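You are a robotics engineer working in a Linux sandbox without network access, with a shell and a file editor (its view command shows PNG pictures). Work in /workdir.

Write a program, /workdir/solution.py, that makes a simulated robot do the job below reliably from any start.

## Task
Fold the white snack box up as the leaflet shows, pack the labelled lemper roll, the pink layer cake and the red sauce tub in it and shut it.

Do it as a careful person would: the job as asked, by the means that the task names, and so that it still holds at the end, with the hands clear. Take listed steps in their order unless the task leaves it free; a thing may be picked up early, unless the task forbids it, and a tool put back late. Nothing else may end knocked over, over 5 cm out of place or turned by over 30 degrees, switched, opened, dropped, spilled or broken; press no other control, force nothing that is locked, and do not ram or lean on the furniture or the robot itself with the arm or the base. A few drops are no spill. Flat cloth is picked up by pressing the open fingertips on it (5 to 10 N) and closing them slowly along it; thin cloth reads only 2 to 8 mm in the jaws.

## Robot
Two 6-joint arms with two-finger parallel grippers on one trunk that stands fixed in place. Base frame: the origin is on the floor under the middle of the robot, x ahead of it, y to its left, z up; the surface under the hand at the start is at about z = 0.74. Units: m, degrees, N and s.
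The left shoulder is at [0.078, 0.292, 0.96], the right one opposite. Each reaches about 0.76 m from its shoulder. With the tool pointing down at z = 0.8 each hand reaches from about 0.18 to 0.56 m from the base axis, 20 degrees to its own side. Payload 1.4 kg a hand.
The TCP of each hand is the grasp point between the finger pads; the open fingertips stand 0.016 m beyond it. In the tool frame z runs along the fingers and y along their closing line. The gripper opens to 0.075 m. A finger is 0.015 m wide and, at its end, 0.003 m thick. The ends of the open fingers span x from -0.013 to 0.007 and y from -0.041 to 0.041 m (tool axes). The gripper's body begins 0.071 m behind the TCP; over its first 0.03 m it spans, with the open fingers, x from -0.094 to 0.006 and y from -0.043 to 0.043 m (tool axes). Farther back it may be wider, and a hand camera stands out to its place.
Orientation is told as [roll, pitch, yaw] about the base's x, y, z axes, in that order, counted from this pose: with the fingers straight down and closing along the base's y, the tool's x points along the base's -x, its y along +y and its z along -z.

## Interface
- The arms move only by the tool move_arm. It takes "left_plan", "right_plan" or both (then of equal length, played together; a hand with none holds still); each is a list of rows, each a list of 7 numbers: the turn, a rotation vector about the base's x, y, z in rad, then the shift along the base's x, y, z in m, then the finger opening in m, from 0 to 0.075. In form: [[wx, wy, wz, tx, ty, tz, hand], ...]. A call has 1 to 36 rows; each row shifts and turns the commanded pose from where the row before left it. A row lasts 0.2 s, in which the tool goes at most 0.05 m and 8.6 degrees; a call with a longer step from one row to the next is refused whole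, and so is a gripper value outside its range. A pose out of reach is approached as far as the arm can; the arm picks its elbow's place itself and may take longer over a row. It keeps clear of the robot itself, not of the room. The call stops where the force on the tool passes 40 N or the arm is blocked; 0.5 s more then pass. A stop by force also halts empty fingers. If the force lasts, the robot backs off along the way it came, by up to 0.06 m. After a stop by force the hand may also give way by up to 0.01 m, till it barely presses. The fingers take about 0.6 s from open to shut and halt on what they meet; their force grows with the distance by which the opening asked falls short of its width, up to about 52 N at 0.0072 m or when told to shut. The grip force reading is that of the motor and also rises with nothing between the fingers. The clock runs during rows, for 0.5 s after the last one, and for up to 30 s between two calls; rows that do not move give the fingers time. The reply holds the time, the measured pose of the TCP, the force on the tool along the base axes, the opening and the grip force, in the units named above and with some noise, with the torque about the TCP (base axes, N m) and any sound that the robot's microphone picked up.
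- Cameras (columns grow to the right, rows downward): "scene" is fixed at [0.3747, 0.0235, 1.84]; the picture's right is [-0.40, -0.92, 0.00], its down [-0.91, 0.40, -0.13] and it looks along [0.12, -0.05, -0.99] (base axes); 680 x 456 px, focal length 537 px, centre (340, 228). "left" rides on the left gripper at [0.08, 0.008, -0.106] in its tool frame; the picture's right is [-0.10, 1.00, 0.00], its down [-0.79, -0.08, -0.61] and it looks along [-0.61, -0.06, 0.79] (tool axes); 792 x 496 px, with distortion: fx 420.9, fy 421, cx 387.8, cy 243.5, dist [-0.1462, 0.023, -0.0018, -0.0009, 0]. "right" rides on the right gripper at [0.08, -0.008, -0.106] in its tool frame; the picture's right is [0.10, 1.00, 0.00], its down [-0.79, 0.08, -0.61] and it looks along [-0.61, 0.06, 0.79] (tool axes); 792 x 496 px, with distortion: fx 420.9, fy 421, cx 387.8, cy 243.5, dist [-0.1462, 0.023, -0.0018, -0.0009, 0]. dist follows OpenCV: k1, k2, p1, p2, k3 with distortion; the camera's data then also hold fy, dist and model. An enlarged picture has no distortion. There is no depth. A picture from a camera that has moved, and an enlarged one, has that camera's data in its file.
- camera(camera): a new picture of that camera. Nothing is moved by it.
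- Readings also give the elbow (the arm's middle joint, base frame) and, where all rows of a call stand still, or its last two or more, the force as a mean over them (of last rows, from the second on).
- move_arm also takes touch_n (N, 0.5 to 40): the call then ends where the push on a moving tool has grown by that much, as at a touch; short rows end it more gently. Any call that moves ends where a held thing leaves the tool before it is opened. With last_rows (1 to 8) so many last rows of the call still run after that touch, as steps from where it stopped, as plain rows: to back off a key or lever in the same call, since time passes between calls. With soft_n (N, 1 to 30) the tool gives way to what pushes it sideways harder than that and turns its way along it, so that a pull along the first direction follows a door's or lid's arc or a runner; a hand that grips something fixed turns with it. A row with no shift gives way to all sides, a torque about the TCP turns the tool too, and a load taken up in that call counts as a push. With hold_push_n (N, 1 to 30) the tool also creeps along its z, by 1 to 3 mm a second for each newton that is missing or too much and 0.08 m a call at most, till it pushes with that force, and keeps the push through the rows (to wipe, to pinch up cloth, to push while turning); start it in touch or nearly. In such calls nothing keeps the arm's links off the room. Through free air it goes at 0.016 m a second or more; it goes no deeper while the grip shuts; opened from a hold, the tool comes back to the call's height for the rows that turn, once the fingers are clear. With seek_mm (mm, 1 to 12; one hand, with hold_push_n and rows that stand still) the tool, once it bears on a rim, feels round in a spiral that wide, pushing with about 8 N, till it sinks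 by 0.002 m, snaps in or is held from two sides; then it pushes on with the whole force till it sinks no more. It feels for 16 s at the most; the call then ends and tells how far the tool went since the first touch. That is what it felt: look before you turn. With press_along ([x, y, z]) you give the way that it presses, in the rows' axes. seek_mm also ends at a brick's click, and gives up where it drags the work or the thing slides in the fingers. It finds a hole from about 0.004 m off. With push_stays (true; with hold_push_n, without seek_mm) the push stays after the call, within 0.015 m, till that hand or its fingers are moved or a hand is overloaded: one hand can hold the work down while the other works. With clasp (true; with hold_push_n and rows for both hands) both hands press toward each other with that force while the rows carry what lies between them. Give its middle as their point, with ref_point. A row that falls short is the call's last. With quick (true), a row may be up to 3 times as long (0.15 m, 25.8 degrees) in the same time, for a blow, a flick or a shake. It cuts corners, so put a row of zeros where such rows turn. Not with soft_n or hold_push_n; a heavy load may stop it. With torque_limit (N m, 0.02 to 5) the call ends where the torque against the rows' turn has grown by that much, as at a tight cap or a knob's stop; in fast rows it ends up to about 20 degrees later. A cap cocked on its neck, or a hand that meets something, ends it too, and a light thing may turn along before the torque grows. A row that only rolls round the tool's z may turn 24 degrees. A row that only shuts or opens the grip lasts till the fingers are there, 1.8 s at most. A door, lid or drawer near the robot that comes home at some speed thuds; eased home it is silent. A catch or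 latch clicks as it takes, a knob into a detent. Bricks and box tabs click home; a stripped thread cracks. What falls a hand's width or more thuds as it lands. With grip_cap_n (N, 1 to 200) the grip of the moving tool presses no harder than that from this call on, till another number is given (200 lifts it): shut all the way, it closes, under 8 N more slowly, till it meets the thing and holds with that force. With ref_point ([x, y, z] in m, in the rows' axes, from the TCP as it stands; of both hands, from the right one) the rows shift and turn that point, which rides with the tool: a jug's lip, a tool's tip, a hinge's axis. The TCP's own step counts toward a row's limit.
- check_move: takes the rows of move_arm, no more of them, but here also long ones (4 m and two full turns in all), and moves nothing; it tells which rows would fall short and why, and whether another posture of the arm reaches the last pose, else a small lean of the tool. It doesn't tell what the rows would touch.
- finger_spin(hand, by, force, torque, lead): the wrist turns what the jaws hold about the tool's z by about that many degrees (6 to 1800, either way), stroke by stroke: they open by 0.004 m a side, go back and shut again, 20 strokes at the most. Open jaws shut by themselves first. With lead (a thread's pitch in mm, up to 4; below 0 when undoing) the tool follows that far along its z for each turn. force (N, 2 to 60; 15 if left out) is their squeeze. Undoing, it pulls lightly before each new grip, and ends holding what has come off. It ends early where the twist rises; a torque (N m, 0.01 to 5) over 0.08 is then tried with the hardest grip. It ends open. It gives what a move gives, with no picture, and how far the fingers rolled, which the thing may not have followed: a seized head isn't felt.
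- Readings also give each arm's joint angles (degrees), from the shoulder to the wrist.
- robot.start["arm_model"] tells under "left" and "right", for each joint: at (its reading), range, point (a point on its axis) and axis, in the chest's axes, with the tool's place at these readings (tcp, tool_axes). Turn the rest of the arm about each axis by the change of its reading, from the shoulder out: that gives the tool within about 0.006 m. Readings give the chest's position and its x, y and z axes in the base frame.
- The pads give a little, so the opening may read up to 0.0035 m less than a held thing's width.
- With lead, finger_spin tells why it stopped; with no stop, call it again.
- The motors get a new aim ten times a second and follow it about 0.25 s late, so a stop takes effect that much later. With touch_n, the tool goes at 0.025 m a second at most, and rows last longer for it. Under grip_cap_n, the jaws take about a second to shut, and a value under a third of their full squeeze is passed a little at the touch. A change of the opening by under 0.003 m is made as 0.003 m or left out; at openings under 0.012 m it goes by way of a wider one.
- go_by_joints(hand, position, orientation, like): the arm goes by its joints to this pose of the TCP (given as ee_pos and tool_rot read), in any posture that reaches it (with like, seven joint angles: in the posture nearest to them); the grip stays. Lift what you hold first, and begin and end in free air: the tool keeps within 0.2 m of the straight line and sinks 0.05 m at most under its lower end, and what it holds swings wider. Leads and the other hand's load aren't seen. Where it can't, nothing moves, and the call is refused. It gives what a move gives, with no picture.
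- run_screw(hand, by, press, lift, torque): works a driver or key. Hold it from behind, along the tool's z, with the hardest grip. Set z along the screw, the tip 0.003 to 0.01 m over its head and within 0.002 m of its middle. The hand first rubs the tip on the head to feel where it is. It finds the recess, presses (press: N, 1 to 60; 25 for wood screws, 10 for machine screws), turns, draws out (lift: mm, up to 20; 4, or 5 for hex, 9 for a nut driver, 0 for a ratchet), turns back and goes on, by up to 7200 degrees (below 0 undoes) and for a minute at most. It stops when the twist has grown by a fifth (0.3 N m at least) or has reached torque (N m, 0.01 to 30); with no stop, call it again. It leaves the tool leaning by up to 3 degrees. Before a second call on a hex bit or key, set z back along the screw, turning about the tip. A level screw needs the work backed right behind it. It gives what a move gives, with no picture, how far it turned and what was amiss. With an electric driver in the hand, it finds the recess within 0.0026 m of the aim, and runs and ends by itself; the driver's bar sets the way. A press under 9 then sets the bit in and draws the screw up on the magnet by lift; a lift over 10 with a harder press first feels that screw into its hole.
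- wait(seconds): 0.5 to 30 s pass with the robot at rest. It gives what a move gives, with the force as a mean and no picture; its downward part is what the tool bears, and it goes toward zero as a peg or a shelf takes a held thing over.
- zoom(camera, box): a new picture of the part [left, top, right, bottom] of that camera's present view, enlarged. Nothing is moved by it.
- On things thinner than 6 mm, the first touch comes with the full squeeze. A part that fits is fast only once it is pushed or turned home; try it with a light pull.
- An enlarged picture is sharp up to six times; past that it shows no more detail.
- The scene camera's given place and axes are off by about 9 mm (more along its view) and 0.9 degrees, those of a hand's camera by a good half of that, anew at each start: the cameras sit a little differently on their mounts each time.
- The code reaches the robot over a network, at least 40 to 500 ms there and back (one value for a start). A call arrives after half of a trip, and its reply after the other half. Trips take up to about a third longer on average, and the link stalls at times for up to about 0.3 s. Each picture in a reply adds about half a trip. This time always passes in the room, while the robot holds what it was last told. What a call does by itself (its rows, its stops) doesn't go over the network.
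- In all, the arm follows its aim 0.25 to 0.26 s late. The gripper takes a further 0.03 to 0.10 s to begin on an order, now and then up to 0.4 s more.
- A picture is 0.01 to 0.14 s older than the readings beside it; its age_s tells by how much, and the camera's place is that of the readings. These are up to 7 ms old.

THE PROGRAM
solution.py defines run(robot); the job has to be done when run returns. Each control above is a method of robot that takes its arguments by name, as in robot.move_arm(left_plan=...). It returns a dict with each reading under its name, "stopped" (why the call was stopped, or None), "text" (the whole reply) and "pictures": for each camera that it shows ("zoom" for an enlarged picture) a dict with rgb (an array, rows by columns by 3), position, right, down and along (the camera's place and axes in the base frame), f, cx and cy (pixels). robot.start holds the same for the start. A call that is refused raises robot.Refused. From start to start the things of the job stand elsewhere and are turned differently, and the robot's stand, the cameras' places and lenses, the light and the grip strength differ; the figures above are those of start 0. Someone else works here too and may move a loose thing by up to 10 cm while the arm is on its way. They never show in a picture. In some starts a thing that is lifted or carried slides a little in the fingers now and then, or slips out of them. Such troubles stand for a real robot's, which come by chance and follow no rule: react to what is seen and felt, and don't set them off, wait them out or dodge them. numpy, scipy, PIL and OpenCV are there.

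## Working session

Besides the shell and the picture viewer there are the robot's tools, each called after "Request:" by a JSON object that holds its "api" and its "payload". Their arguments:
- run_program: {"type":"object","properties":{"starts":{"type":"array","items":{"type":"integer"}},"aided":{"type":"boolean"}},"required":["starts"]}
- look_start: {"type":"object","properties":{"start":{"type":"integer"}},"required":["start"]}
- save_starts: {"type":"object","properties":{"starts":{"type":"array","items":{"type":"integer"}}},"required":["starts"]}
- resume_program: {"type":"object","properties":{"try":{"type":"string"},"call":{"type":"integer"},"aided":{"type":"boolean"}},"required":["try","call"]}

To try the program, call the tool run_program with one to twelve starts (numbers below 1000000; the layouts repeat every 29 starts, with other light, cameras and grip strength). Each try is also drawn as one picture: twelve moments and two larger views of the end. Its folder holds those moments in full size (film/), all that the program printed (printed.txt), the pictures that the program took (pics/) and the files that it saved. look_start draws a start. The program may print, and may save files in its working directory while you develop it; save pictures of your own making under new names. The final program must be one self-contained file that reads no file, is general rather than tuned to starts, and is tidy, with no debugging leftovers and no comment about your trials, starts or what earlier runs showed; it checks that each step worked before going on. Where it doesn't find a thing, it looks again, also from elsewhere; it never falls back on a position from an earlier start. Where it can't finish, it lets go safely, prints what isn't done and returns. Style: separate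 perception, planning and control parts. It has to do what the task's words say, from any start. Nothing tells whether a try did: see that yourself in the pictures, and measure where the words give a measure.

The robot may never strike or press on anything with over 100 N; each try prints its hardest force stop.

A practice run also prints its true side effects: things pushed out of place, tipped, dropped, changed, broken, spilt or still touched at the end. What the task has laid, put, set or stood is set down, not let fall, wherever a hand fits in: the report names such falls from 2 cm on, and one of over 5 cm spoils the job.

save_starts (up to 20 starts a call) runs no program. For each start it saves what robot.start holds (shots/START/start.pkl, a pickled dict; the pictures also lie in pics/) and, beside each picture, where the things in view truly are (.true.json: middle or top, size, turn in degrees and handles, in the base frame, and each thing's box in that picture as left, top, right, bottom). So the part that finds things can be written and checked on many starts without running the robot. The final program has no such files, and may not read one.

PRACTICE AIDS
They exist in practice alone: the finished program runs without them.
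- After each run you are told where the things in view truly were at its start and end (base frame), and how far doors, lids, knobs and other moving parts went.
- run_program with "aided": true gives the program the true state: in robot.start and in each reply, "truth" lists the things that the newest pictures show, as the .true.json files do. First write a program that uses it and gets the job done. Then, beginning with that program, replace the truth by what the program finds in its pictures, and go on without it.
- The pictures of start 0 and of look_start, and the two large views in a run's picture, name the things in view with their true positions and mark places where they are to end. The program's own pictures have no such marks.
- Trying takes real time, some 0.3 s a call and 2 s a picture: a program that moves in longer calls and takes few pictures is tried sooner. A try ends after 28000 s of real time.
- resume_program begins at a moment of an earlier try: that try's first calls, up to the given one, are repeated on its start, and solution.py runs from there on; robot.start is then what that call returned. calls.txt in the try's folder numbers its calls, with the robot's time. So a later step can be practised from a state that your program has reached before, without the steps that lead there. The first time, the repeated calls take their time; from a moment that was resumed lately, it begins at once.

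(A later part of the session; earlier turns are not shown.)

```bash
cd /workdir && cp /tmp/solution130.py solution.py && wc -l src/* && cat src/g_job.py
```

```text
   162 src/a_math.py
   252 src/b_model.py
   530 src/c_vision.py
   772 src/d_plan.py
   170 src/e_control.py
   106 src/f_senses.py
   747 src/g_job.py
  2739 total


# ----------------------------------------------------------------------------
# The job
# ----------------------------------------------------------------------------
class Job:
    def __init__(self, robot):
        self.estimate = Estimate()
        self.arms = Arms(robot, self.estimate)
        self.eyes = Eyes(robot, self.arms)
        self.tabletop, self.bench = self.eyes.tabletop, None
        self.loose, self.missed, self.holding = {}, [], set()
        self.homes = {hand: raised_aim(hand) if self.eyes.shadow(hand, rest_aim(hand)) > 0.3 else rest_aim(hand)
                      for hand in HANDS}

    @property
    def carton(self):
        return self.estimate.carton()

    def note(self, text):
        pass

    def persist(self, step, *args, tries=5):
        """Does a step; after a setback clears the hands and does it again."""
        for attempt in range(1, tries):
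            try:
                return step(*args)
            except Setback as setback:
                self.note('setback: %s' % setback)
                print('Trying again: %s.' % setback)
                self.clear_hands(keep_hold=attempt == 1)
        return step(*args)

    def give_up(self):
        """Lets go of everything, by the plainest means if need be."""
        try:
            self.clear_hands(keep_hold=False)
        except Setback:
            for hand in HANDS:
                self.arms.escape(hand, OPEN)

    # Moving the hands

    def obstacles(self, but=None):
        snacks = [snack.points() for name, snack in self.loose.items() if name != but]
        return np.vstack([carton_points(self.carton, ('base',)), self.tabletop.obstacles()] + snacks)

    def travel(self, hand, goal):
        arms, other = self.arms, OTHER[hand]
        obstacles = np.vstack([self.obstacles(),
                               piece_points(robot_pieces(other, arms.joints(other), arms.opening(other)))])
        arms.swing({hand: plan_travel(hand, arms.aim[hand], goal, obstacles)})
        arms.realign(hand)

    def retire(self, *hands, to=None):
        for hand in hands:
            goal = to(hand) if to else self.homes[hand]
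            if np.linalg.norm(self.arms.aim[hand].point - goal.point) > 0.005:
                self.travel(hand, goal)

    def let_up(self, *hands, back=0.03):
        aims = {hand: self.arms.aim[hand] for hand in hands}
        self.arms.follow({hand: [aim.relaxed(), aim.withdrawn(back)] for hand, aim in aims.items()}, pace=0.02)

    def press(self, hand, aims):
        """Pushes as hard as the aims ask, or as the robot's force limit allows."""
        try:
            self.arms.follow({hand: aims})
        except Stopped:
            self.arms.follow({hand: [aims[-1].relaxed()], OTHER[hand]: [self.arms.aim[OTHER[hand]]]})

    def take(self, hand, grip, opening, back, rise=0.0):
        """Comes in along the fingers and shuts them on card."""
        self.travel(hand, grip.but(opening=opening).withdrawn(back).shifted(rise * Z))
        if not self.holding:
            self.confirm_box()
        self.arms.follow({hand: [grip.relaxed().but(opening=opening)]}, pace=0.02)
        self.shut_on_card(hand, [grip.relaxed(), grip], 35)

    def shut_on_card(self, hand, aims, force=25):
        self.arms.follow({hand: aims}, grip_cap_n=force)
        self.check_card(hand)

    def check_card(self, hand):
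        if self.arms.opening(hand) < 0.0012:
            raise Setback('the %s hand does not have the card' % hand)

    def let_go(self, hand, opening=0.02, back=0.06, rise=0.015):
        aim = self.arms.aim[hand].relaxed()
        opened = aim.but(opening=opening)
        self.holding.discard(hand)
        self.arms.follow({hand: [aim] + [opened] * 3 + [opened.withdrawn(back).shifted(rise * Z)]}, pace=0.02)

    def clear_hands(self, keep_hold):
        """The hands stop pushing, open, draw back from where they truly are and go to rest."""
        kept = {hand for hand in self.holding if keep_hold and self.arms.opening(hand) > 0.0012}
        if self.holding and not kept and not any(map(self.carton.walled, HAND_AT)):
            self.estimate.expect_bend('front', 61, 5)
        for hand in sorted(set(HANDS) - kept, key=lambda hand: (hand in self.holding, hand)):
            now = self.arms.actual(hand).relaxed()
            if np.linalg.norm(now.point - self.homes[hand].point) > 0.03:
                now = now.but(opening=min(self.arms.opening(hand) + 0.014, OPEN))
                way = [now] * 4 + [aim for aim in (now.withdrawn(0.04), now.withdrawn(0.09))
                                   if reach_margin(hand, [aim]) > 2]
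                try:
                    self.arms.follow({hand: way}, pace=0.02)
                    self.retire(hand)
                except Setback:
                    self.arms.escape(hand, now.opening)
                    self.retire(hand)
        self.holding = kept

    # Finding things

    def views_from_elsewhere(self, *scene_views):
        """Ever more views of the table, for as long as they are asked for; hands that hold the box stay."""
        free = [hand for hand in HANDS if hand not in self.holding]
        for from_afar, from_near in ((None, rest_aim), (lookout_aim, lookout_aim)):
            self.retire(*free, to=from_afar)
            yield from (look() for look in scene_views)
            self.retire(*free, to=from_near)
            yield from (self.eyes.view(hand) for hand in free)

    def find_box(self, twists=range(-36, 37, 6), least=0.55):
        for view in self.views_from_elsewhere(lambda: self.eyes.view('scene')):
            if self.eyes.search_box(view, twists, least):
                return view
        raise Setback('the box is not to be seen')

    def look_at_box(self, shift=0.006, twist=2, least=0.4):
        self.estimate.doubt_place(shift, twist)
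        if self.carton.bends['back'] > 45:
            self.estimate.doubt_bends(LID_CREASES, 1)
        if not self.eyes.refine(self.eyes.box_view(), least=least):
            self.find_box(least=least)
        self.note('looked')

    def confirm_box(self):
        """Makes sure that the box, which no hand holds, has stayed in its place."""
        planned = self.carton
        self.estimate.doubt_place(0.003, 1)
        if not (self.eyes.refine(self.eyes.box_view(), least=0.42) and self.carton.near(planned, 0.007, 3)):
            raise Setback('the box is not where it was')

    def check_bend(self, crease, least, most, cameras):
        """Measures a crease with the first of the cameras that shows it."""
        for camera in cameras:
            view = self.eyes.box_view() if camera == 'scene' else self.eyes.view(camera)
            angle = self.eyes.measure_bend(view, crease, 0, most)
            self.note('measured %s %s' % (crease, angle))
            if angle is not None:
                if angle < least:
                    raise Setback('a panel has sprung back to %.0f degrees' % angle)
                return

    def find_snacks(self, snacks):
        """Looks round each snack's last place, then all over the table."""
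        def area(x, y, half):
            return lambda: self.eyes.close_up(vec(x, y, TABLE) + cuboid((-half, half), (-half, half), (0,)))

        areas = [area(*self.loose[snack.name].foot[:2], 0.13) for snack in snacks if snack.name in self.loose]
        best = {snack.name: (None, 0.3) for snack in snacks}
        for view in self.views_from_elsewhere(*areas, *(area(0.46, y, 0.25) for y in (0.22, -0.38, -0.05))):
            for snack in snacks:
                seen = self.eyes.spot(view, snack.at(TABLE * Z, 0))
                best[snack.name] = max(best[snack.name], seen, key=lambda pair: pair[1])
            if min(score for _, score in best.values()) > 0.5:
                break
        for name, (snack, _) in best.items():
            if snack is None:
                raise Setback('the %s is not to be seen' % name)
            self.loose[name] = snack
        self.note('snacks %s' % [float(round(score, 2)) for _, score in best.values()])

    def calibrate(self, count):
        """Each hand's camera looks at the flat blank, which shows where the hand truly is."""
        views = []
        for hand in HANDS:
            for aim in plan_survey(hand, self.carton)[:count]:
                self.travel(hand, aim)
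                view = self.eyes.view(hand)
                if self.estimate.mount_spread(hand) > 0.002:
                    self.estimate.learn_mount(view)
                views += [view] if self.eyes.refine(view, WIDE_SEARCH) else []
            self.retire(hand)
        return views

    def survey(self):
        first = [self.eyes.wrap(self.eyes.robot.start['pictures'][hand], hand) for hand in HANDS]
        for view in first:
            self.estimate.learn_mount(view)
        self.arms.swing({hand: [self.homes[hand]] for hand in HANDS})
        views = [self.eyes.scene, self.find_box(range(0, 360, 6))] + self.calibrate(3)
        self.retire(*HANDS, to=rest_aim)
        self.eyes.map_table(views + [self.eyes.view(hand) for hand in HANDS])
        side = 1 if cosd(self.carton.yaw) < 0 else -1
        self.bench = Bench(side, self.tabletop.overrun(Bench(side, 0).flat))
        self.find_snacks(SNACKS)

    # Moving the snacks

    def pick(self, snack, grip):
        """Comes down on a snack in steps, looking again before each, and gives it as it was gripped."""
        hand, arms = grip.hand, self.arms
        self.travel(hand, grip.approach(snack)[0])
        for step, tolerance in ((1, 0.03), (2, 0.015)):
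            seen, score = self.eyes.spot(self.eyes.view(hand), snack, in_place=True)
            twist = 0 if seen is None or snack.round else wrap(seen.yaw - snack.yaw, 180)
            self.note('seen %.2f' % score)
            if score < 0.3 or np.linalg.norm(seen.foot - snack.foot) > tolerance or abs(twist) > 25:
                raise Setback('the %s is not where it was' % snack.name)
            snack = self.loose[snack.name] = snack.at(seen.foot, snack.yaw + twist)
            arms.follow({hand: [grip.approach(snack)[step]]})
        arms.settle(hand)
        arms.follow({hand: [grip.shut(snack)] * 10}, grip_cap_n=snack.squeeze)
        self.note('gripped')
        self.check_grip(snack, grip)
        return snack

    def has(self, snack, grip):
        """The fingers are as wide as the snack, and they feel it or the hand's camera sees it between them."""
        hand, arms = grip.hand, self.arms
        self.note('has force %.1f share %.2f' % (arms.grip_force(hand), self.eyes.colour_share(self.eyes.view(hand), grip.held(snack, arms.actual(hand)))))
        held = grip.held(snack, arms.actual(hand))
        return abs(arms.opening(hand) - grip.width(snack)) < 0.012 and (
            arms.grip_force(hand) > 0.8 or self.eyes.colour_share(self.eyes.view(hand), held) > 0.15)

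    def check_grip(self, snack, grip):
        if not self.has(snack, grip):
            raise Setback('the %s is not in the fingers' % snack.name)

    def carry(self, grip, stations):
        """Fingers told to shut keep their grip under a lower cap, but don't squeeze anew as soft food gives."""
        snack = stations[0]
        self.arms.follow({grip.hand: [aim for _, aim in grip.carry(stations)]}, pace=0.015,
                         in_order=lambda: self.has(snack, grip),
                         grip_cap_n=snack.squeeze * (1 if grip.by_ends(snack) else 0.5))

    def set_down(self, snack, grip):
        hand = grip.hand
        self.arms.follow({hand: [self.arms.aim[hand].but(force=-1.5 * Z)]})
        self.note('set down')
        self.let_go(hand, grip.width(snack) + 0.007, HOVER, 0)

    def put_back(self, grip, stations):
        """After a setback a snack that is still in the fingers goes back the way it came."""
        self.arms.wait(2)
        if self.has(stations[0], grip):
            way, now = grip.carry(stations), self.arms.actual(grip.hand).relaxed()
            reached = int(np.argmin([np.linalg.norm(aim.point - now.point) for _, aim in way]))
            self.arms.aim[grip.hand] = now.but(opening=way[0][1].opening)
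            self.carry(grip, [snack for snack, _ in way[reached::-1]] + stations[:1])
            self.set_down(stations[0], grip)

    def move(self, grip, stations, halts, check=lambda: None):
        """Picks a snack and takes it through its stations; at those in `halts` the grip and more are checked."""
        self.missed.append(stations[0].foot)
        snack = self.pick(stations[0], grip)
        stations = [snack] + stations[1:]
        try:
            for first, last in zip((0,) + halts, halts):
                self.carry(grip, stations[first:last + 1])
                self.check_grip(snack, grip)
                check()
            self.carry(grip, stations[halts[-1]:])
        except Setback:
            self.note('trouble')
            self.put_back(grip, stations)
            raise
        self.set_down(snack, grip)
        self.loose[snack.name] = stations[-1]
        self.missed.clear()

    def misses(self, snack):
        """How many moves have failed from the place where a snack stands; each rules out the grip that was tried."""
        return sum(np.linalg.norm(foot - snack.foot) < 0.02 for foot in self.missed)

    def park(self, name):
        """Moves a snack that is in the way, or that could not be packed as it stands."""
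        self.find_box()
        self.find_snacks([self.loose[name]])
        snack, obstacles = self.loose[name], self.obstacles(but=name)
        swept = swept_points(self.carton, self.bench, self.tabletop)
        if crowding(snack.foot, swept, []) > 0.008 or not any(packing_grips(snack, obstacles)):
            self.move_aside(snack, swept)

    def move_aside(self, snack, swept):
        others = [other for other in self.loose.values() if other is not snack]
        plan = plan_parking(snack, others, swept, self.tabletop, self.obstacles(but=snack.name), self.misses(snack))
        if plan is None:
            raise Setback('the %s cannot be moved aside' % snack.name)
        self.move(*plan, halts=(2,))
        parked = self.loose[snack.name]
        self.find_snacks([parked])
        if np.linalg.norm(self.loose[snack.name].foot - parked.foot) > 0.04:
            raise Setback('the %s is not where it was put' % snack.name)

    def make_room(self):
        for snack in SNACKS:
            self.persist(self.park, snack.name)

    def lies_in_box(self, name):
        self.find_snacks([self.loose[name]])
        return (abs(self.carton.local(self.loose[name].foot))[:2] < (85, 55)).all()

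    def way_into_box(self, name):
        """The plan for packing a snack. Where there is none, the snack or the box is first put where there is."""
        for remedy in ('snack', 'box', 'snack', None):
            snack = self.loose[name]
< truncated lines 319-439 >
        grip = front_grip(self.carton.bent({'back': 45}), side)
        arms.follow({hand: [around.withdrawn(0.04), around, grip.but(opening=0.012)]})
        self.shut_on_card(hand, [grip])
        self.estimate.expect_bend('back', 45, 3)
        self.let_up(holder)
        self.retire(holder)
        self.note('pinched')
        self.overfold_back_wall(hand)
        arms.follow({hand: plan_front_wall(bench)}, pace=0.02)
        arms.wait(10)
        self.note('front bent')
        eased = bench.turned.bent({'front': 76})
        arms.follow({hand: plan_turning(bench) + [front_grip(eased, side)]}, pace=0.02)
        self.note('turned')
        self.check_card(hand)
        self.let_go(hand, 0.03, 0.11, 0)
        self.estimate.flat = 'base'
        self.estimate.expect_place(eased.centre, eased.yaw, 0.012, 4)
        self.estimate.expect_bend('front', 68, 5)
        self.estimate.expect_bend('back', 67, 5)
        self.estimate.doubt_bends(['lid'], 2)
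        self.retire(hand)
        self.look_at_box()
        self.check_bend('back', 40, 90, ('scene',) + HANDS)

    def take_box(self, side):
        """A hand takes the box, which no hand holds, and brings it to its place."""
        self.look_at_box()
        self.take(HAND_AT[side], box_hold(self.carton, side).relaxed(), 0.03, 0.055, 0.015)
        self.arms.follow({HAND_AT[side]: plan_squaring(self.carton, side)}, pace=0.015)
        self.estimate.expect_place(WORK_PLACE.centre, WORK_PLACE.yaw, 0.006, 2)
        self.estimate.expect_bend('front', 89, 2)
        self.holding.add(HAND_AT[side])

    def fetch_box(self):
        """Brings the walled box back to its place from wherever it has got to."""
        side = -1 if self.carton.centre[1] > 0 else 1
        self.take_box(side)
        self.let_go(HAND_AT[side])
        self.retire(HAND_AT[side])
        self.look_at_box()

    def hold_box(self, side):
        """The hand of one side comes to hold the box, and the other hand is free."""
        hand = HAND_AT[side]
        if not self.holding:
            self.look_at_box()
            if self.carton.walled(side) and not self.carton.near(WORK_PLACE, 0.03, 9):
                self.fetch_box()
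            self.take_box(side)
        elif hand not in self.holding:
            self.take(hand, box_hold(self.carton, side), 0.026, 0.055, 0.015)
            self.holding.add(hand)
        if OTHER[hand] in self.holding:
            self.let_go(OTHER[hand])
        self.look_at_box()

    def release_box(self):
        for hand in sorted(self.holding):
            self.let_go(hand)
        self.retire(*HANDS)

    def work(self, hand, aims, **options):
        """One hand goes through its aims while the other holds the box against it."""
        holder = OTHER[hand]
        hold = self.arms.aim[holder]
        self.arms.follow({hand: aims + aims[-1:], holder: plan_bracing(hold, aims) + [hold]}, **options)
        self.check_card(holder)

    def fold_ear(self, ear, side):
        self.hold_box(-side)
        hand, carton = HAND_AT[side], self.carton
        if ear == 'front ear':
            aims = plan_front_ear(carton, side)
            self.travel(hand, aims[0].withdrawn(0.06))
        else:
            aims = plan_back_ear(carton, side)
            self.travel(hand, aims[0].shifted(0.05 * side * carton.axes[:, 0] + 0.01 * Z))
            self.estimate.expect_bend('back', 57, 5)
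        self.work(hand, aims)
        self.estimate.expect_bend((ear, side), 93, 5)
        self.note(ear)
        self.check_bend((ear, side), 60, 125, (hand, 'scene') if ear == 'front ear' else ('scene', hand))

    def right_back_wall(self, side):
        self.hold_box(-side)
        hand, aims = HAND_AT[side], plan_righting(self.carton, side)
        self.travel(hand, aims[0])
        self.arms.follow({hand: aims[1:]}, pace=0.015)
        self.estimate.expect_bend('back', 80, 3)
        self.eyes.measure_bend(self.eyes.box_view(), 'back', 60, 95)

    def lay_wall_over(self, side):
        """The holder tips the box about a line on its own side, so that a finger gets under the free edge."""
        hand, holder, arms, carton = HAND_AT[side], HAND_AT[-side], self.arms, self.carton
        pivot = 98 if carton.walled(-side) else 150
        aims, hold, out = plan_side_wall(carton, side), arms.aim[holder], side * carton.axes[:, 0]
        under = aims[0].relaxed()
        self.travel(hand, under.shifted(0.035 * out + 0.01 * Z))
        tipped = hold.relaxed().turned(carton.at(-pivot * side, 0), carton.axes[:, 1], -8 * side)
        arms.follow({holder: [hold.relaxed(), tipped]})
        self.note('tilted')
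        arms.follow({hand: [under.shifted(0.03 * out), under]})
        arms.follow({hand: aims[:1], holder: [hold.relaxed(), hold]})
        self.work(hand, aims[1:])
        self.note('laid over lag %.0f' % (arms.lag(hand)[2] * 1e3))
        patch = flat_wall_patch(carton, side)
        if arms.lag(hand)[2] < -0.003 and self.eyes.shows_card(self.eyes.close_up(patch), patch):
            raise Setback('the finger missed the edge of a side wall')

    def expect_side_wall(self, side, angle, spread):
        for crease in ('outer', 'rim', 'inner'):
            self.estimate.expect_bend((crease, side), angle, spread)

    def wall_is_curled(self, side):
        """Whether a side wall has been laid over and has sprung back; in doubt, the hand looks."""
        hand = HAND_AT[side]
        if self.carton.bends['rim', side] > 25:
            self.travel(hand, plan_regaining(self.carton, side)[0].withdrawn(0.06))
            if self.eyes.shows_card(self.eyes.view(hand), flat_wall_patch(self.carton, side)):
                self.expect_side_wall(side, 0, 1)
        return self.carton.bends['rim', side] > 25

    def tuck_wall(self, side):
        """Leaves a side wall doubled between the shut fingers."""
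        hand, arms, aims = HAND_AT[side], self.arms, plan_tuck(self.carton, side)
        if self.wall_is_curled(side):
            self.work(hand, plan_regaining(self.carton, side))
            self.note('regained')
            aims = aims[2:]
        else:
            self.lay_wall_over(side)
        self.expect_side_wall(side, 50, 8)
        arms.follow({hand: aims})
        self.note('tucked')
        if arms.opening(hand) > 0.045:
            raise Setback('a side wall has jammed between the fingers')
        for force in (25, 35, 50):
            arms.follow({hand: [arms.aim[hand].relaxed().but(opening=0.0)] * 3}, grip_cap_n=force)
            if arms.opening(hand) < 0.0115:
                break
        self.note('shut %d' % force)
        if arms.opening(hand) < 0.005:
            raise Setback('a side wall is not between the fingers')

    def roll_side_wall(self, side):
        self.hold_box(-side)
        hand, arms, carton, heard = HAND_AT[side], self.arms, self.carton, self.arms.clicks
        self.tuck_wall(side)
        arms.follow({hand: [side_hold(carton, side, 0.0, 0)]}, grip_cap_n=25)
        for _ in range(5):
            clicked = arms.clicks >= heard + 2
            self.press(hand, [side_hold(carton, side, 0.0, 16)] * 3)
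            self.press(hand, [side_hold(carton, side, 0.013, press) for press in (16, 26, 26)])
            self.note('press')
            if clicked:
                break
        if arms.clicks == heard:
            raise Setback('the tabs of a side wall did not click home')
        arms.follow({hand: [side_hold(carton, side, 0.013, 8), side_hold(carton, side, 0.0, 8)]}, grip_cap_n=20)
        self.expect_side_wall(side, 90, 1)
        for ear in ('front ear', 'back ear'):
            self.estimate.expect_bend((ear, side), 90, 1)
        for wall in ('front', 'back'):
            self.estimate.expect_bend(wall, 88, 2)
        self.holding.add(hand)
        self.note('clicks %d' % (arms.clicks - heard))

    def fold_flap(self, side):
        self.hold_box(-side)
        hand, aims = HAND_AT[side], plan_flap(self.carton, side)
        self.take(hand, aims[0].relaxed(), 0.06, 0.04)
        self.work(hand, aims[:4])
        self.note('flap turned')
        self.work(hand, aims[4:] + aims[-1:] * 5, pace=0.008)
        self.note('flap pushed')
        self.work(hand, [aims[-2].relaxed(), aims[-2].relaxed().shifted(0.02 * Z).withdrawn(0.06)])
        self.estimate.expect_bend('flap', 62, 2)

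    def squeeze_wing(self, side, peak):
        """The wing has come round if the fingers shut on two layers of card."""
        hand = HAND_AT[side]
        push, squeeze, leave = plan_wing(self.carton, side, peak)
        self.travel(hand, push[0].withdrawn(0.04))
        self.work(hand, push)
        self.note('wing pushed')
        self.work(hand, squeeze, grip_cap_n=20)
        self.note('wing squeezed')
        folded = self.arms.opening(hand) > 0.0048
        self.work(hand, leave)
        self.estimate.expect_bend(('wing', side), *((90, 3) if folded else (15, 12)))

    def wing_passes(self, side):
        """Whether the wing is bent far enough to go into the box; the hand on its side looks at it from above."""
        hand, wing = HAND_AT[side], ('wing', side)
        if self.carton.bends[wing] > 60:
            self.travel(hand, plan_wing(self.carton, side, 0)[2][-1])
            angle = self.eyes.measure_bend(self.eyes.view(hand), wing, 65, 110)
            self.note('measured %s %s' % (wing, angle))
        return self.carton.bends[wing] > WING_PASSES

    def fold_wing(self, side):
        self.hold_box(-side)
        if self.wing_passes(side):
            return
        for peak in (6.7, 7.5, 8.3):
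            self.squeeze_wing(side, peak)
            if self.wing_passes(side):
                return
            self.look_at_box()
        raise Setback('a wing of the lid does not stay bent')

    def set_fork(self, side):
        """The fingers get astride the flap's crease, with the flap folded far enough to pass the front wall."""
        hand = HAND_AT[side]
        for lead in (0.7, 1.4, 0.0):
            self.travel(hand, plan_fork_entry(self.carton, side, 0)[0].withdrawn(0.02))
            self.estimate.doubt_bends(['lid', 'flap'], 3)
            self.eyes.refine(self.eyes.view(hand), least=0.4)
            self.note('looked')
            aims = plan_fork_entry(self.carton, side, lead)
            self.work(hand, aims)
            self.note('entered lag %s' % (self.arms.lag(hand) @ self.carton.axes * 1e3).round())
            if np.linalg.norm(self.arms.lag(hand)) < 0.04:
                self.work(hand, [lid_fork(self.carton, side, self.carton.bends['lid'] + 4)])
                self.note('astride lag %s' % (self.arms.lag(hand) @ self.carton.axes * 1e3).round())
                if abs(self.arms.lag(hand)[2] + 0.004) < 0.016 and self.arms.opening(hand) < FORK + 0.004:
                    return
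            self.work(hand, [self.arms.actual(hand).relaxed().but(opening=0.068), aims[0]])
        raise Setback('the flap did not go between the fingers')

    def lift_fork(self, hand, lid):
        """The fingers open and rise off the lid, which keeps about the angle `lid`."""
        now = self.arms.actual(hand).relaxed()
        opened = now.but(opening=OPEN)
        self.estimate.expect_bend('lid', lid, 8)
        self.estimate.expect_bend('flap', 82, 4)
        self.arms.follow({hand: [now, opened.shifted(0.03 * Z), opened.shifted(0.1 * Z)]})
        self.note('lifted')

    def lower_lid(self, side):
        hand, arms, carton, angle = HAND_AT[side], self.arms, self.carton, 54
        arms.follow({hand: [lid_fork(carton, side, t) for t in (6, 14, 26, 40, angle)]})
        self.note('lid %d lag %.0f' % (angle, arms.lag(hand)[2] * 1e3))
        if arms.lag(hand)[2] > 0.015:
            self.lift_fork(hand, 7)
            for wing in HAND_AT:
                self.estimate.expect_bend(('wing', wing), WING_PASSES - 3, 1)
            raise Setback('the lid does not go down')
        for _ in range(6):
            now = arms.actual(hand)
            spare = (now.point[2] - abs(now.axes[2, 1]) * FORK / 2 - TABLE) / MM - 77
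            if spare < 3:
                break
            angle += np.clip(spare / 2, 2, 8)
            arms.follow({hand: [lid_fork(carton, side, angle)]})
            self.note('lid %d' % angle)
        aims = plan_shutting(carton, side, 70)
        arms.follow({hand: aims})
        self.note('shutting lag %.0f' % (arms.lag(hand)[2] * 1e3))
        if arms.lag(hand)[2] > 0.01:
            self.lift_fork(hand, 30)
            raise Setback('the lid does not go home')
        arms.wait(7)
        arms.follow({hand: [aims[-1].relaxed(), aims[-1].relaxed().shifted(0.08 * Z)]})

    def shut_lid(self, side):
        hand = HAND_AT[side]
        for wing in [wing for wing in (-side, side) if self.carton.bends['wing', wing] < WING_PASSES - 2]:
            self.fold_wing(wing)
        self.hold_box(-side)
        self.set_fork(side)
        self.let_go(OTHER[hand])
        self.retire(OTHER[hand])
        self.lower_lid(side)
        self.retire(hand)
        for crease in ('lid', 'flap'):
            self.estimate.expect_bend(crease, 90, 2)
        self.look_at_box(0.012, 3)
        self.travel(hand, side_lookout(self.carton, side))
        angle = self.eyes.measure_by_outline(self.eyes.view(hand), 'lid', 30, 92)
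        self.note('measured lid %s' % angle)
        self.retire(hand)
        if angle < 82:
            self.estimate.expect_bend('lid', angle, 4)
            raise Setback('the lid has sprung open again')


def job_steps(job):
    """The steps in the leaflet's order. The ears are folded first on the side whose wall is rolled in last."""
    def first():
        return -job.bench.side

    return ([('find the box and the snacks', job.survey), ('lay the blank out', job.lay_out),
             ('raise the front and back walls', job.raise_walls)]
            + [('fold a %s in' % ear, lambda ear=ear, sign=sign: job.fold_ear(ear, sign * first()))
               for sign in (1, -1) for ear in ('back ear', 'front ear')]
            + [('set the back wall upright', lambda: job.right_back_wall(-first())),
               ('roll the first side wall in', lambda: job.roll_side_wall(-first())),
               ('roll the second side wall in', lambda: job.roll_side_wall(first())),
               ('let the box go', job.release_box)]
            + [('pack the %s' % snack.name, lambda snack=snack: job.pack(snack.name)) for snack in SNACKS]
            + [('bend the tuck flap', lambda: job.fold_flap(1)), ('bend the right wing', lambda: job.fold_wing(1)),
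               ('bend the left wing', lambda: job.fold_wing(-1)), ('shut the lid', lambda: job.shut_lid(-1))])


def run(robot):
    job = Job(robot)
    steps = job_steps(job)
    for index, (_, step) in enumerate(steps):
        try:
            job.persist(step)
        except Exception as trouble:
            print('Gave up: %s. Not done: %s.' % (trouble, '; '.join(name for name, _ in steps[index:])))
            job.give_up()
            return
    print('The box is folded, packed and shut.')
```

```bash
cd /workdir && cat src/e_control.py src/f_senses.py
```

```text
# ----------------------------------------------------------------------------
# Control
# ----------------------------------------------------------------------------
class Stopped(Setback):
    """The robot ended a move early."""


class Arms:
    """Moves the soft arms: a force is made by commanding a pose beyond the one that the hand is to have."""

    def __init__(self, robot, estimate):
        self.robot, self.estimate, self.reading = robot, estimate, robot.start
        self.command, self.aim, self.clicks = {}, {}, 0
        self.adrift = set(HANDS)
        for hand in HANDS:
            self.anchor(hand, self.reading[hand + '_opening'])

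    def joints(self, hand):
        return inverse(hand, np.array(self.reading[hand + '_ee_pos']), from_rpy(self.reading[hand + '_tool_rot']))

    def opening(self, hand):
        return self.reading[hand + '_opening']

    def grip_force(self, hand):
        return self.reading[hand + '_grip_force']

    def anchor(self, hand, opening):
        """Takes the pose of a hand that touches nothing as its command."""
        q = self.joints(hand)
        self.command[hand] = q
        self.aim[hand] = aim_of(hand, q + self.estimate.joint_error(hand, q), opening)

    def spring_torques(self, hand):
        return JOINT_STIFFNESS * (self.command[hand] - self.joints(hand))

    def actual(self, hand):
        """The present aim with the place, axes and force that the hand truly has."""
        q, aim, torques = self.joints(hand), self.aim[hand], self.spring_torques(hand)
        p, R, joints, axes = arm_links(hand, q + self.estimate.joint_error(hand, q) - JOINT_GIVE * torques)
        point = p + R @ aim.offset
        trust = vec(1, 1, 1, 4, 4, 4)
        force = np.linalg.lstsq(np.cross(axes, point - joints) * trust[:, None], torques * trust, rcond=None)[0]
        return aim.but(point=point, axes=R, force=force)

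    def lag(self, hand):
        """Where the hand truly is, as seen from its aim."""
        return self.actual(hand).point - self.aim[hand].point

    def command_for(self, hand, aim):
        """The joint angles to ask for; an aim just beyond the arm's range is approached as far as may be."""
        close = []
        for near in drawn_in(hand, aim):
            q = near.joints(hand)
            if q is not None:
                q = near.command(hand, q) - self.estimate.joint_error(hand, q)
            if joint_margin(q) > 0:
                return q
            close += [q] if joint_margin(q) > -6 else []
        if not close:
            raise Setback('a pose is out of reach of the %s hand' % hand)
        return np.clip(close[0], JOINT_RANGE[:, 0] + 0.005, JOINT_RANGE[:, 1] - 0.005)

    def follow(self, paths, pace=0.012, **options):
        """Leads hands through their lists of aims in step, by at most `pace` metres of command a row."""
        count = max(len(path) for path in paths.values())
        stations = {hand: [self.aim[hand]] + path + path[-1:] * (count - len(path)) for hand, path in paths.items()}
        steps = {hand: [] for hand in paths}
        for i in range(count):
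            ends = {hand: (steps[hand][-1][1] if steps[hand] else self.command[hand],
                           self.command_for(hand, stations[hand][i + 1])) for hand in paths}
            rows = max(self.rows_between(hand, *ends[hand], pace) for hand in paths)
            for hand in paths:
                a, b = stations[hand][i:i + 2]
                slack = ends[hand][0] - self.command_for(hand, a)
                for share in np.linspace(0, 1, rows + 1)[1:]:
                    aim = a.towards(b, share)
                    steps[hand].append((aim, self.command_for(hand, aim) + slack * (1 - share)))
        self.play(steps, **options)

    def swing(self, paths, pace=0.04):
        """Takes hands through their lists of aims in free air, straight by the joints."""
        count = max(len(path) for path in paths.values())
        steps = {hand: [(self.aim[hand], self.command[hand])] for hand in paths}
        for i in range(count):
            aims = {hand: path[min(i, len(path) - 1)] for hand, path in paths.items()}
            ends = {hand: (steps[hand][-1][1], self.command_for(hand, aims[hand])) for hand in paths}
            rows = max(self.rows_between(hand, *ends[hand], pace) for hand in paths)
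            for hand, (a, b) in ends.items():
                steps[hand] += [(aims[hand], a + (b - a) * share) for share in np.linspace(0, 1, rows + 1)[1:]]
        self.play({hand: way[1:] for hand, way in steps.items()})

    @staticmethod
    def rows_between(hand, a, b, pace):
        poses = [forward(hand, a + (b - a) * share) for share in np.linspace(0, 1, 7)]
        shift = max(np.linalg.norm(v[0] - u[0]) for u, v in zip(poses, poses[1:]))
        twist = max(np.linalg.norm(log_rot(v[1] @ u[1].T)) for u, v in zip(poses, poses[1:]))
        return int(np.ceil(6 * max(shift / pace, np.degrees(twist) / min(7.0, 500 * pace), 0.01)))

    def play(self, steps, in_order=lambda: True, **options):
        """Sends lists of (aim, commanded joints) to the robot, a row each. Where something leaves the fingers, they go
        on if all is still `in_order`."""
        done, lapses = 0, 0
        while done < max(map(len, steps.values())):
            idle = {hand: [(self.aim[hand], self.command[hand])] * max(map(len, steps.values())) for hand in HANDS}
            ways = {hand: way[done:done + 36] for hand, way in steps.items()}
            plans = {hand + '_plan': self.rows(hand, way) for hand, way in ways.items()}
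            stop = self.ask(self.robot.move_arm, **plans, **options)
            self.aim.update({hand: way[-1][0] for hand, way in ways.items()})
            if stop:
                if 'left the tool' not in stop or lapses > 5 or not in_order():
                    raise Stopped(stop)
                row = done + int(re.search(r'row (\d+)', stop).group(1)) - 1
                steps, done, lapses = self.rejoined({**idle, **steps}, row), 0, lapses + 1
                continue
            self.command.update({hand: way[-1][1] for hand, way in ways.items()})
            if 'out of reach' in self.reading['text']:
                self.adrift.update(steps)
                raise Setback('a pose was out of reach')
            done += 36

    def rows(self, hand, way):
        poses = [forward(hand, q) for q in [self.command[hand]] + [q for _, q in way]]
        return [[float(v) for v in (*log_rot(b[1] @ a[1].T), *(b[0] - a[0]), aim.opening)]
                for a, b, (aim, _) in zip(poses, poses[1:], way)]

    def ask(self, control, **arguments):
        """Makes a call and tells why it was stopped, if it was. A stop makes both measured poses the commands."""
        try:
            self.reading = control(**arguments)
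        except self.robot.Refused as refusal:
            raise Setback('the robot refused a move (%s)' % refusal)
        self.clicks += self.reading['text'].count('click')
        if self.reading['stopped']:
            self.command, self.adrift = {hand: self.joints(hand) for hand in HANDS}, set(HANDS)
        return self.reading['stopped']

    def wait(self, seconds):
        if self.ask(self.robot.wait, seconds=seconds):
            raise Stopped(self.reading['stopped'])

    def settle(self, hand):
        """Friction leaves a free hand short of its aim; asking for as much more brings it there."""
        q, aim = self.joints(hand), self.aim[hand]
        position, axes = forward(hand, q + self.estimate.joint_error(hand, q))
        self.follow({hand: [aim.shifted(np.clip(aim.point - position - axes @ aim.offset, -0.005, 0.005))]})

    def escape(self, hand, opening):
        """Opens the fingers and lifts the hand straight up, wherever it is."""
        rows = [[0, 0, 0, 0, 0, rise, opening] for rise in [0] * 3 + [0.02] * 6]
        self.ask(self.robot.move_arm, **{hand + '_plan': rows})
        self.anchor(hand, opening)
        self.adrift.add(hand)

    def rejoined(self, steps, row):
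        """The steps from a row on, after rows that lead there from the present commands."""
        count = max(self.rows_between(hand, self.command[hand], way[row][1], 0.02) for hand, way in steps.items())
        return {hand: [(way[row][0], self.command[hand] + (way[row][1] - self.command[hand]) * k / count)
                       for k in range(1, count)] + way[row:] for hand, way in steps.items()}

    def realign(self, hand):
        """A stop leaves the robot's command known only roughly; a move to an absolute pose in free air mends that."""
        if hand in self.adrift or np.linalg.norm(self.lag(hand)) > 0.025:
            position, axes = forward(hand, self.command[hand])
            if self.ask(self.robot.go_by_joints, hand=hand, position=position.tolist(),
                        orientation=to_rpy(axes).tolist(),
                        like=self.reading[hand + '_joint angles']):
                raise Stopped(self.reading['stopped'])
            self.adrift.discard(hand)


# ----------------------------------------------------------------------------
# Looking
# ----------------------------------------------------------------------------
NEAR_SEARCH = WIDE_SEARCH[1:]
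FINE_SEARCH = ((8, (4, 3, 2)), WIDE_SEARCH[-1])


class Eyes:
    """Takes pictures and feeds them to the estimate."""

    def __init__(self, robot, arms):
        self.robot, self.arms, self.estimate = robot, arms, arms.estimate
        self.scene = self.wrap(robot.start['pictures']['scene'], 'scene')
        self.white, self.tabletop = {}, Tabletop()

    def wrap(self, picture, camera):
        view = View(picture, camera, {h: self.arms.joints(h) for h in HANDS}, {h: self.arms.opening(h) for h in HANDS})
        self.estimate.aim_view(view)
        return view

    def view(self, camera):
        return self.wrap(self.robot.camera(camera=camera)['pictures'][camera], camera)

    def close_up(self, points):
        """An enlarged picture from the scene camera that takes in the points."""
        self.estimate.aim_view(self.scene)
        pixels, size = self.scene.project(points)[0], self.scene.size
        half = size * np.clip(((np.ptp(pixels, axis=0) + 24) / size).max(), 0.17, 1.0) / 2
        middle = np.clip((pixels.min(0) + pixels.max(0)) / 2, half, size - half)
        box = [int(v) for v in (*(middle - half), *(middle + half))]
        return self.wrap(self.robot.zoom(camera='scene', box=box)['pictures']['zoom'], 'scene')

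    def shadow(self, hand, aim):
        """The share of the work's area that an arm at an aim hides from the scene camera."""
        area = self.scene.cover([WORK_PLACE.centre + cuboid((-0.16, 0.22), (-0.26, 0.26), (0,))])
        return self.scene.cover(robot_pieces(hand, aim.joints(hand), aim.opening), 5)[area].mean()

    def box_view(self):
        return self.close_up(carton_points(self.estimate.carton()))

    def refine(self, view, search=NEAR_SEARCH, least=0.55):
        hidden = self.estimate.robot_cover(view)
        fit = self.estimate.fit_carton(view, hidden, self.estimate.x, search)
        if fit is None or fit.score < least:
            return None
        self.estimate.accept(fit)
        if view.camera not in self.white and fit.weight.sum() > 40:
            self.white[view.camera] = card_colour(view, hidden, self.estimate.carton())
        return fit

    def search_box(self, view, twists, least=0.55):
        """Looks for the box all over a view, turned by any of the twists. What is found from afar counts only if an
        enlarged picture bears it out."""
        found = find_carton(view, self.estimate.robot_cover(view), self.estimate.carton(), twists, self.tabletop)
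        if found is None:
            return False
        known, afar = (self.estimate.x.copy(), self.estimate.cov.copy()), view.camera == 'scene'
        self.estimate.expect_place(found.centre, found.yaw, 0.02, 4)
        if self.refine(view, FINE_SEARCH if afar else WIDE_SEARCH, least):
            if self.refine(self.box_view(), least=0.35 if afar else least) or not afar:
                return True
        self.estimate.x, self.estimate.cov = known
        return False

    def measure_bend(self, view, crease, low, high):
        """Finds a crease's angle within a range; None where the view doesn't show it."""
        angles = np.arange(low, high + 0.1, 1.0)
        evidence = self.estimate.scan_bend(view, self.estimate.robot_cover(view), crease, angles)
        if evidence.max() < 5.5:
            return None
        self.estimate.expect_bend(crease, angles[evidence.argmax()], 3)
        self.refine(view, least=0.45)
        return self.estimate.carton().bends[crease]

    def measure_by_outline(self, view, crease, low, high):
        """Finds a crease's angle within a range from the carton's outline against the table."""
        angles = np.arange(high, low - 0.1, -2.0)
        hidden = self.estimate.robot_cover(view)
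        return angles[self.estimate.scan_outline(view, self.tints(view), hidden, crease, angles).argmax()]

    def shows_card(self, view, corners):
        """Whether mostly card is seen within a patch of the table."""
        patch = view.cover([corners]) & ~self.estimate.robot_cover(view)
        return self.tints(view)['pale'][patch].sum() > 0.6 * patch.sum() + 50

    def tints(self, view):
        return tint_masks(view, self.white.get(view.camera, np.percentile(view.rgb, 92, axis=(0, 1))))

    def map_table(self, views):
        for view in views:
            hidden = self.estimate.robot_cover(view)
            self.tabletop.add(view, self.tints(view), hidden)
        self.tabletop.conclude(self.estimate.carton())

    def colour_share(self, view, snack):
        """The share of a snack's outline that a view shows in the snack's own colour."""
        inside = view.cover([snack.placed(snack.body)]) & ~self.estimate.robot_cover(view)
        return self.tints(view)[snack.colour][inside].sum() / (inside.sum() + 1)

    def spot(self, view, snack, in_place=False):
        """A snack as a view shows it, and how well it fits."""
        hidden = self.estimate.robot_cover(view)
        card = view.cover(self.estimate.carton().pieces(), 2)
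        return find_snack(view, self.tints(view), hidden, card, snack, self.tabletop, in_place)
```

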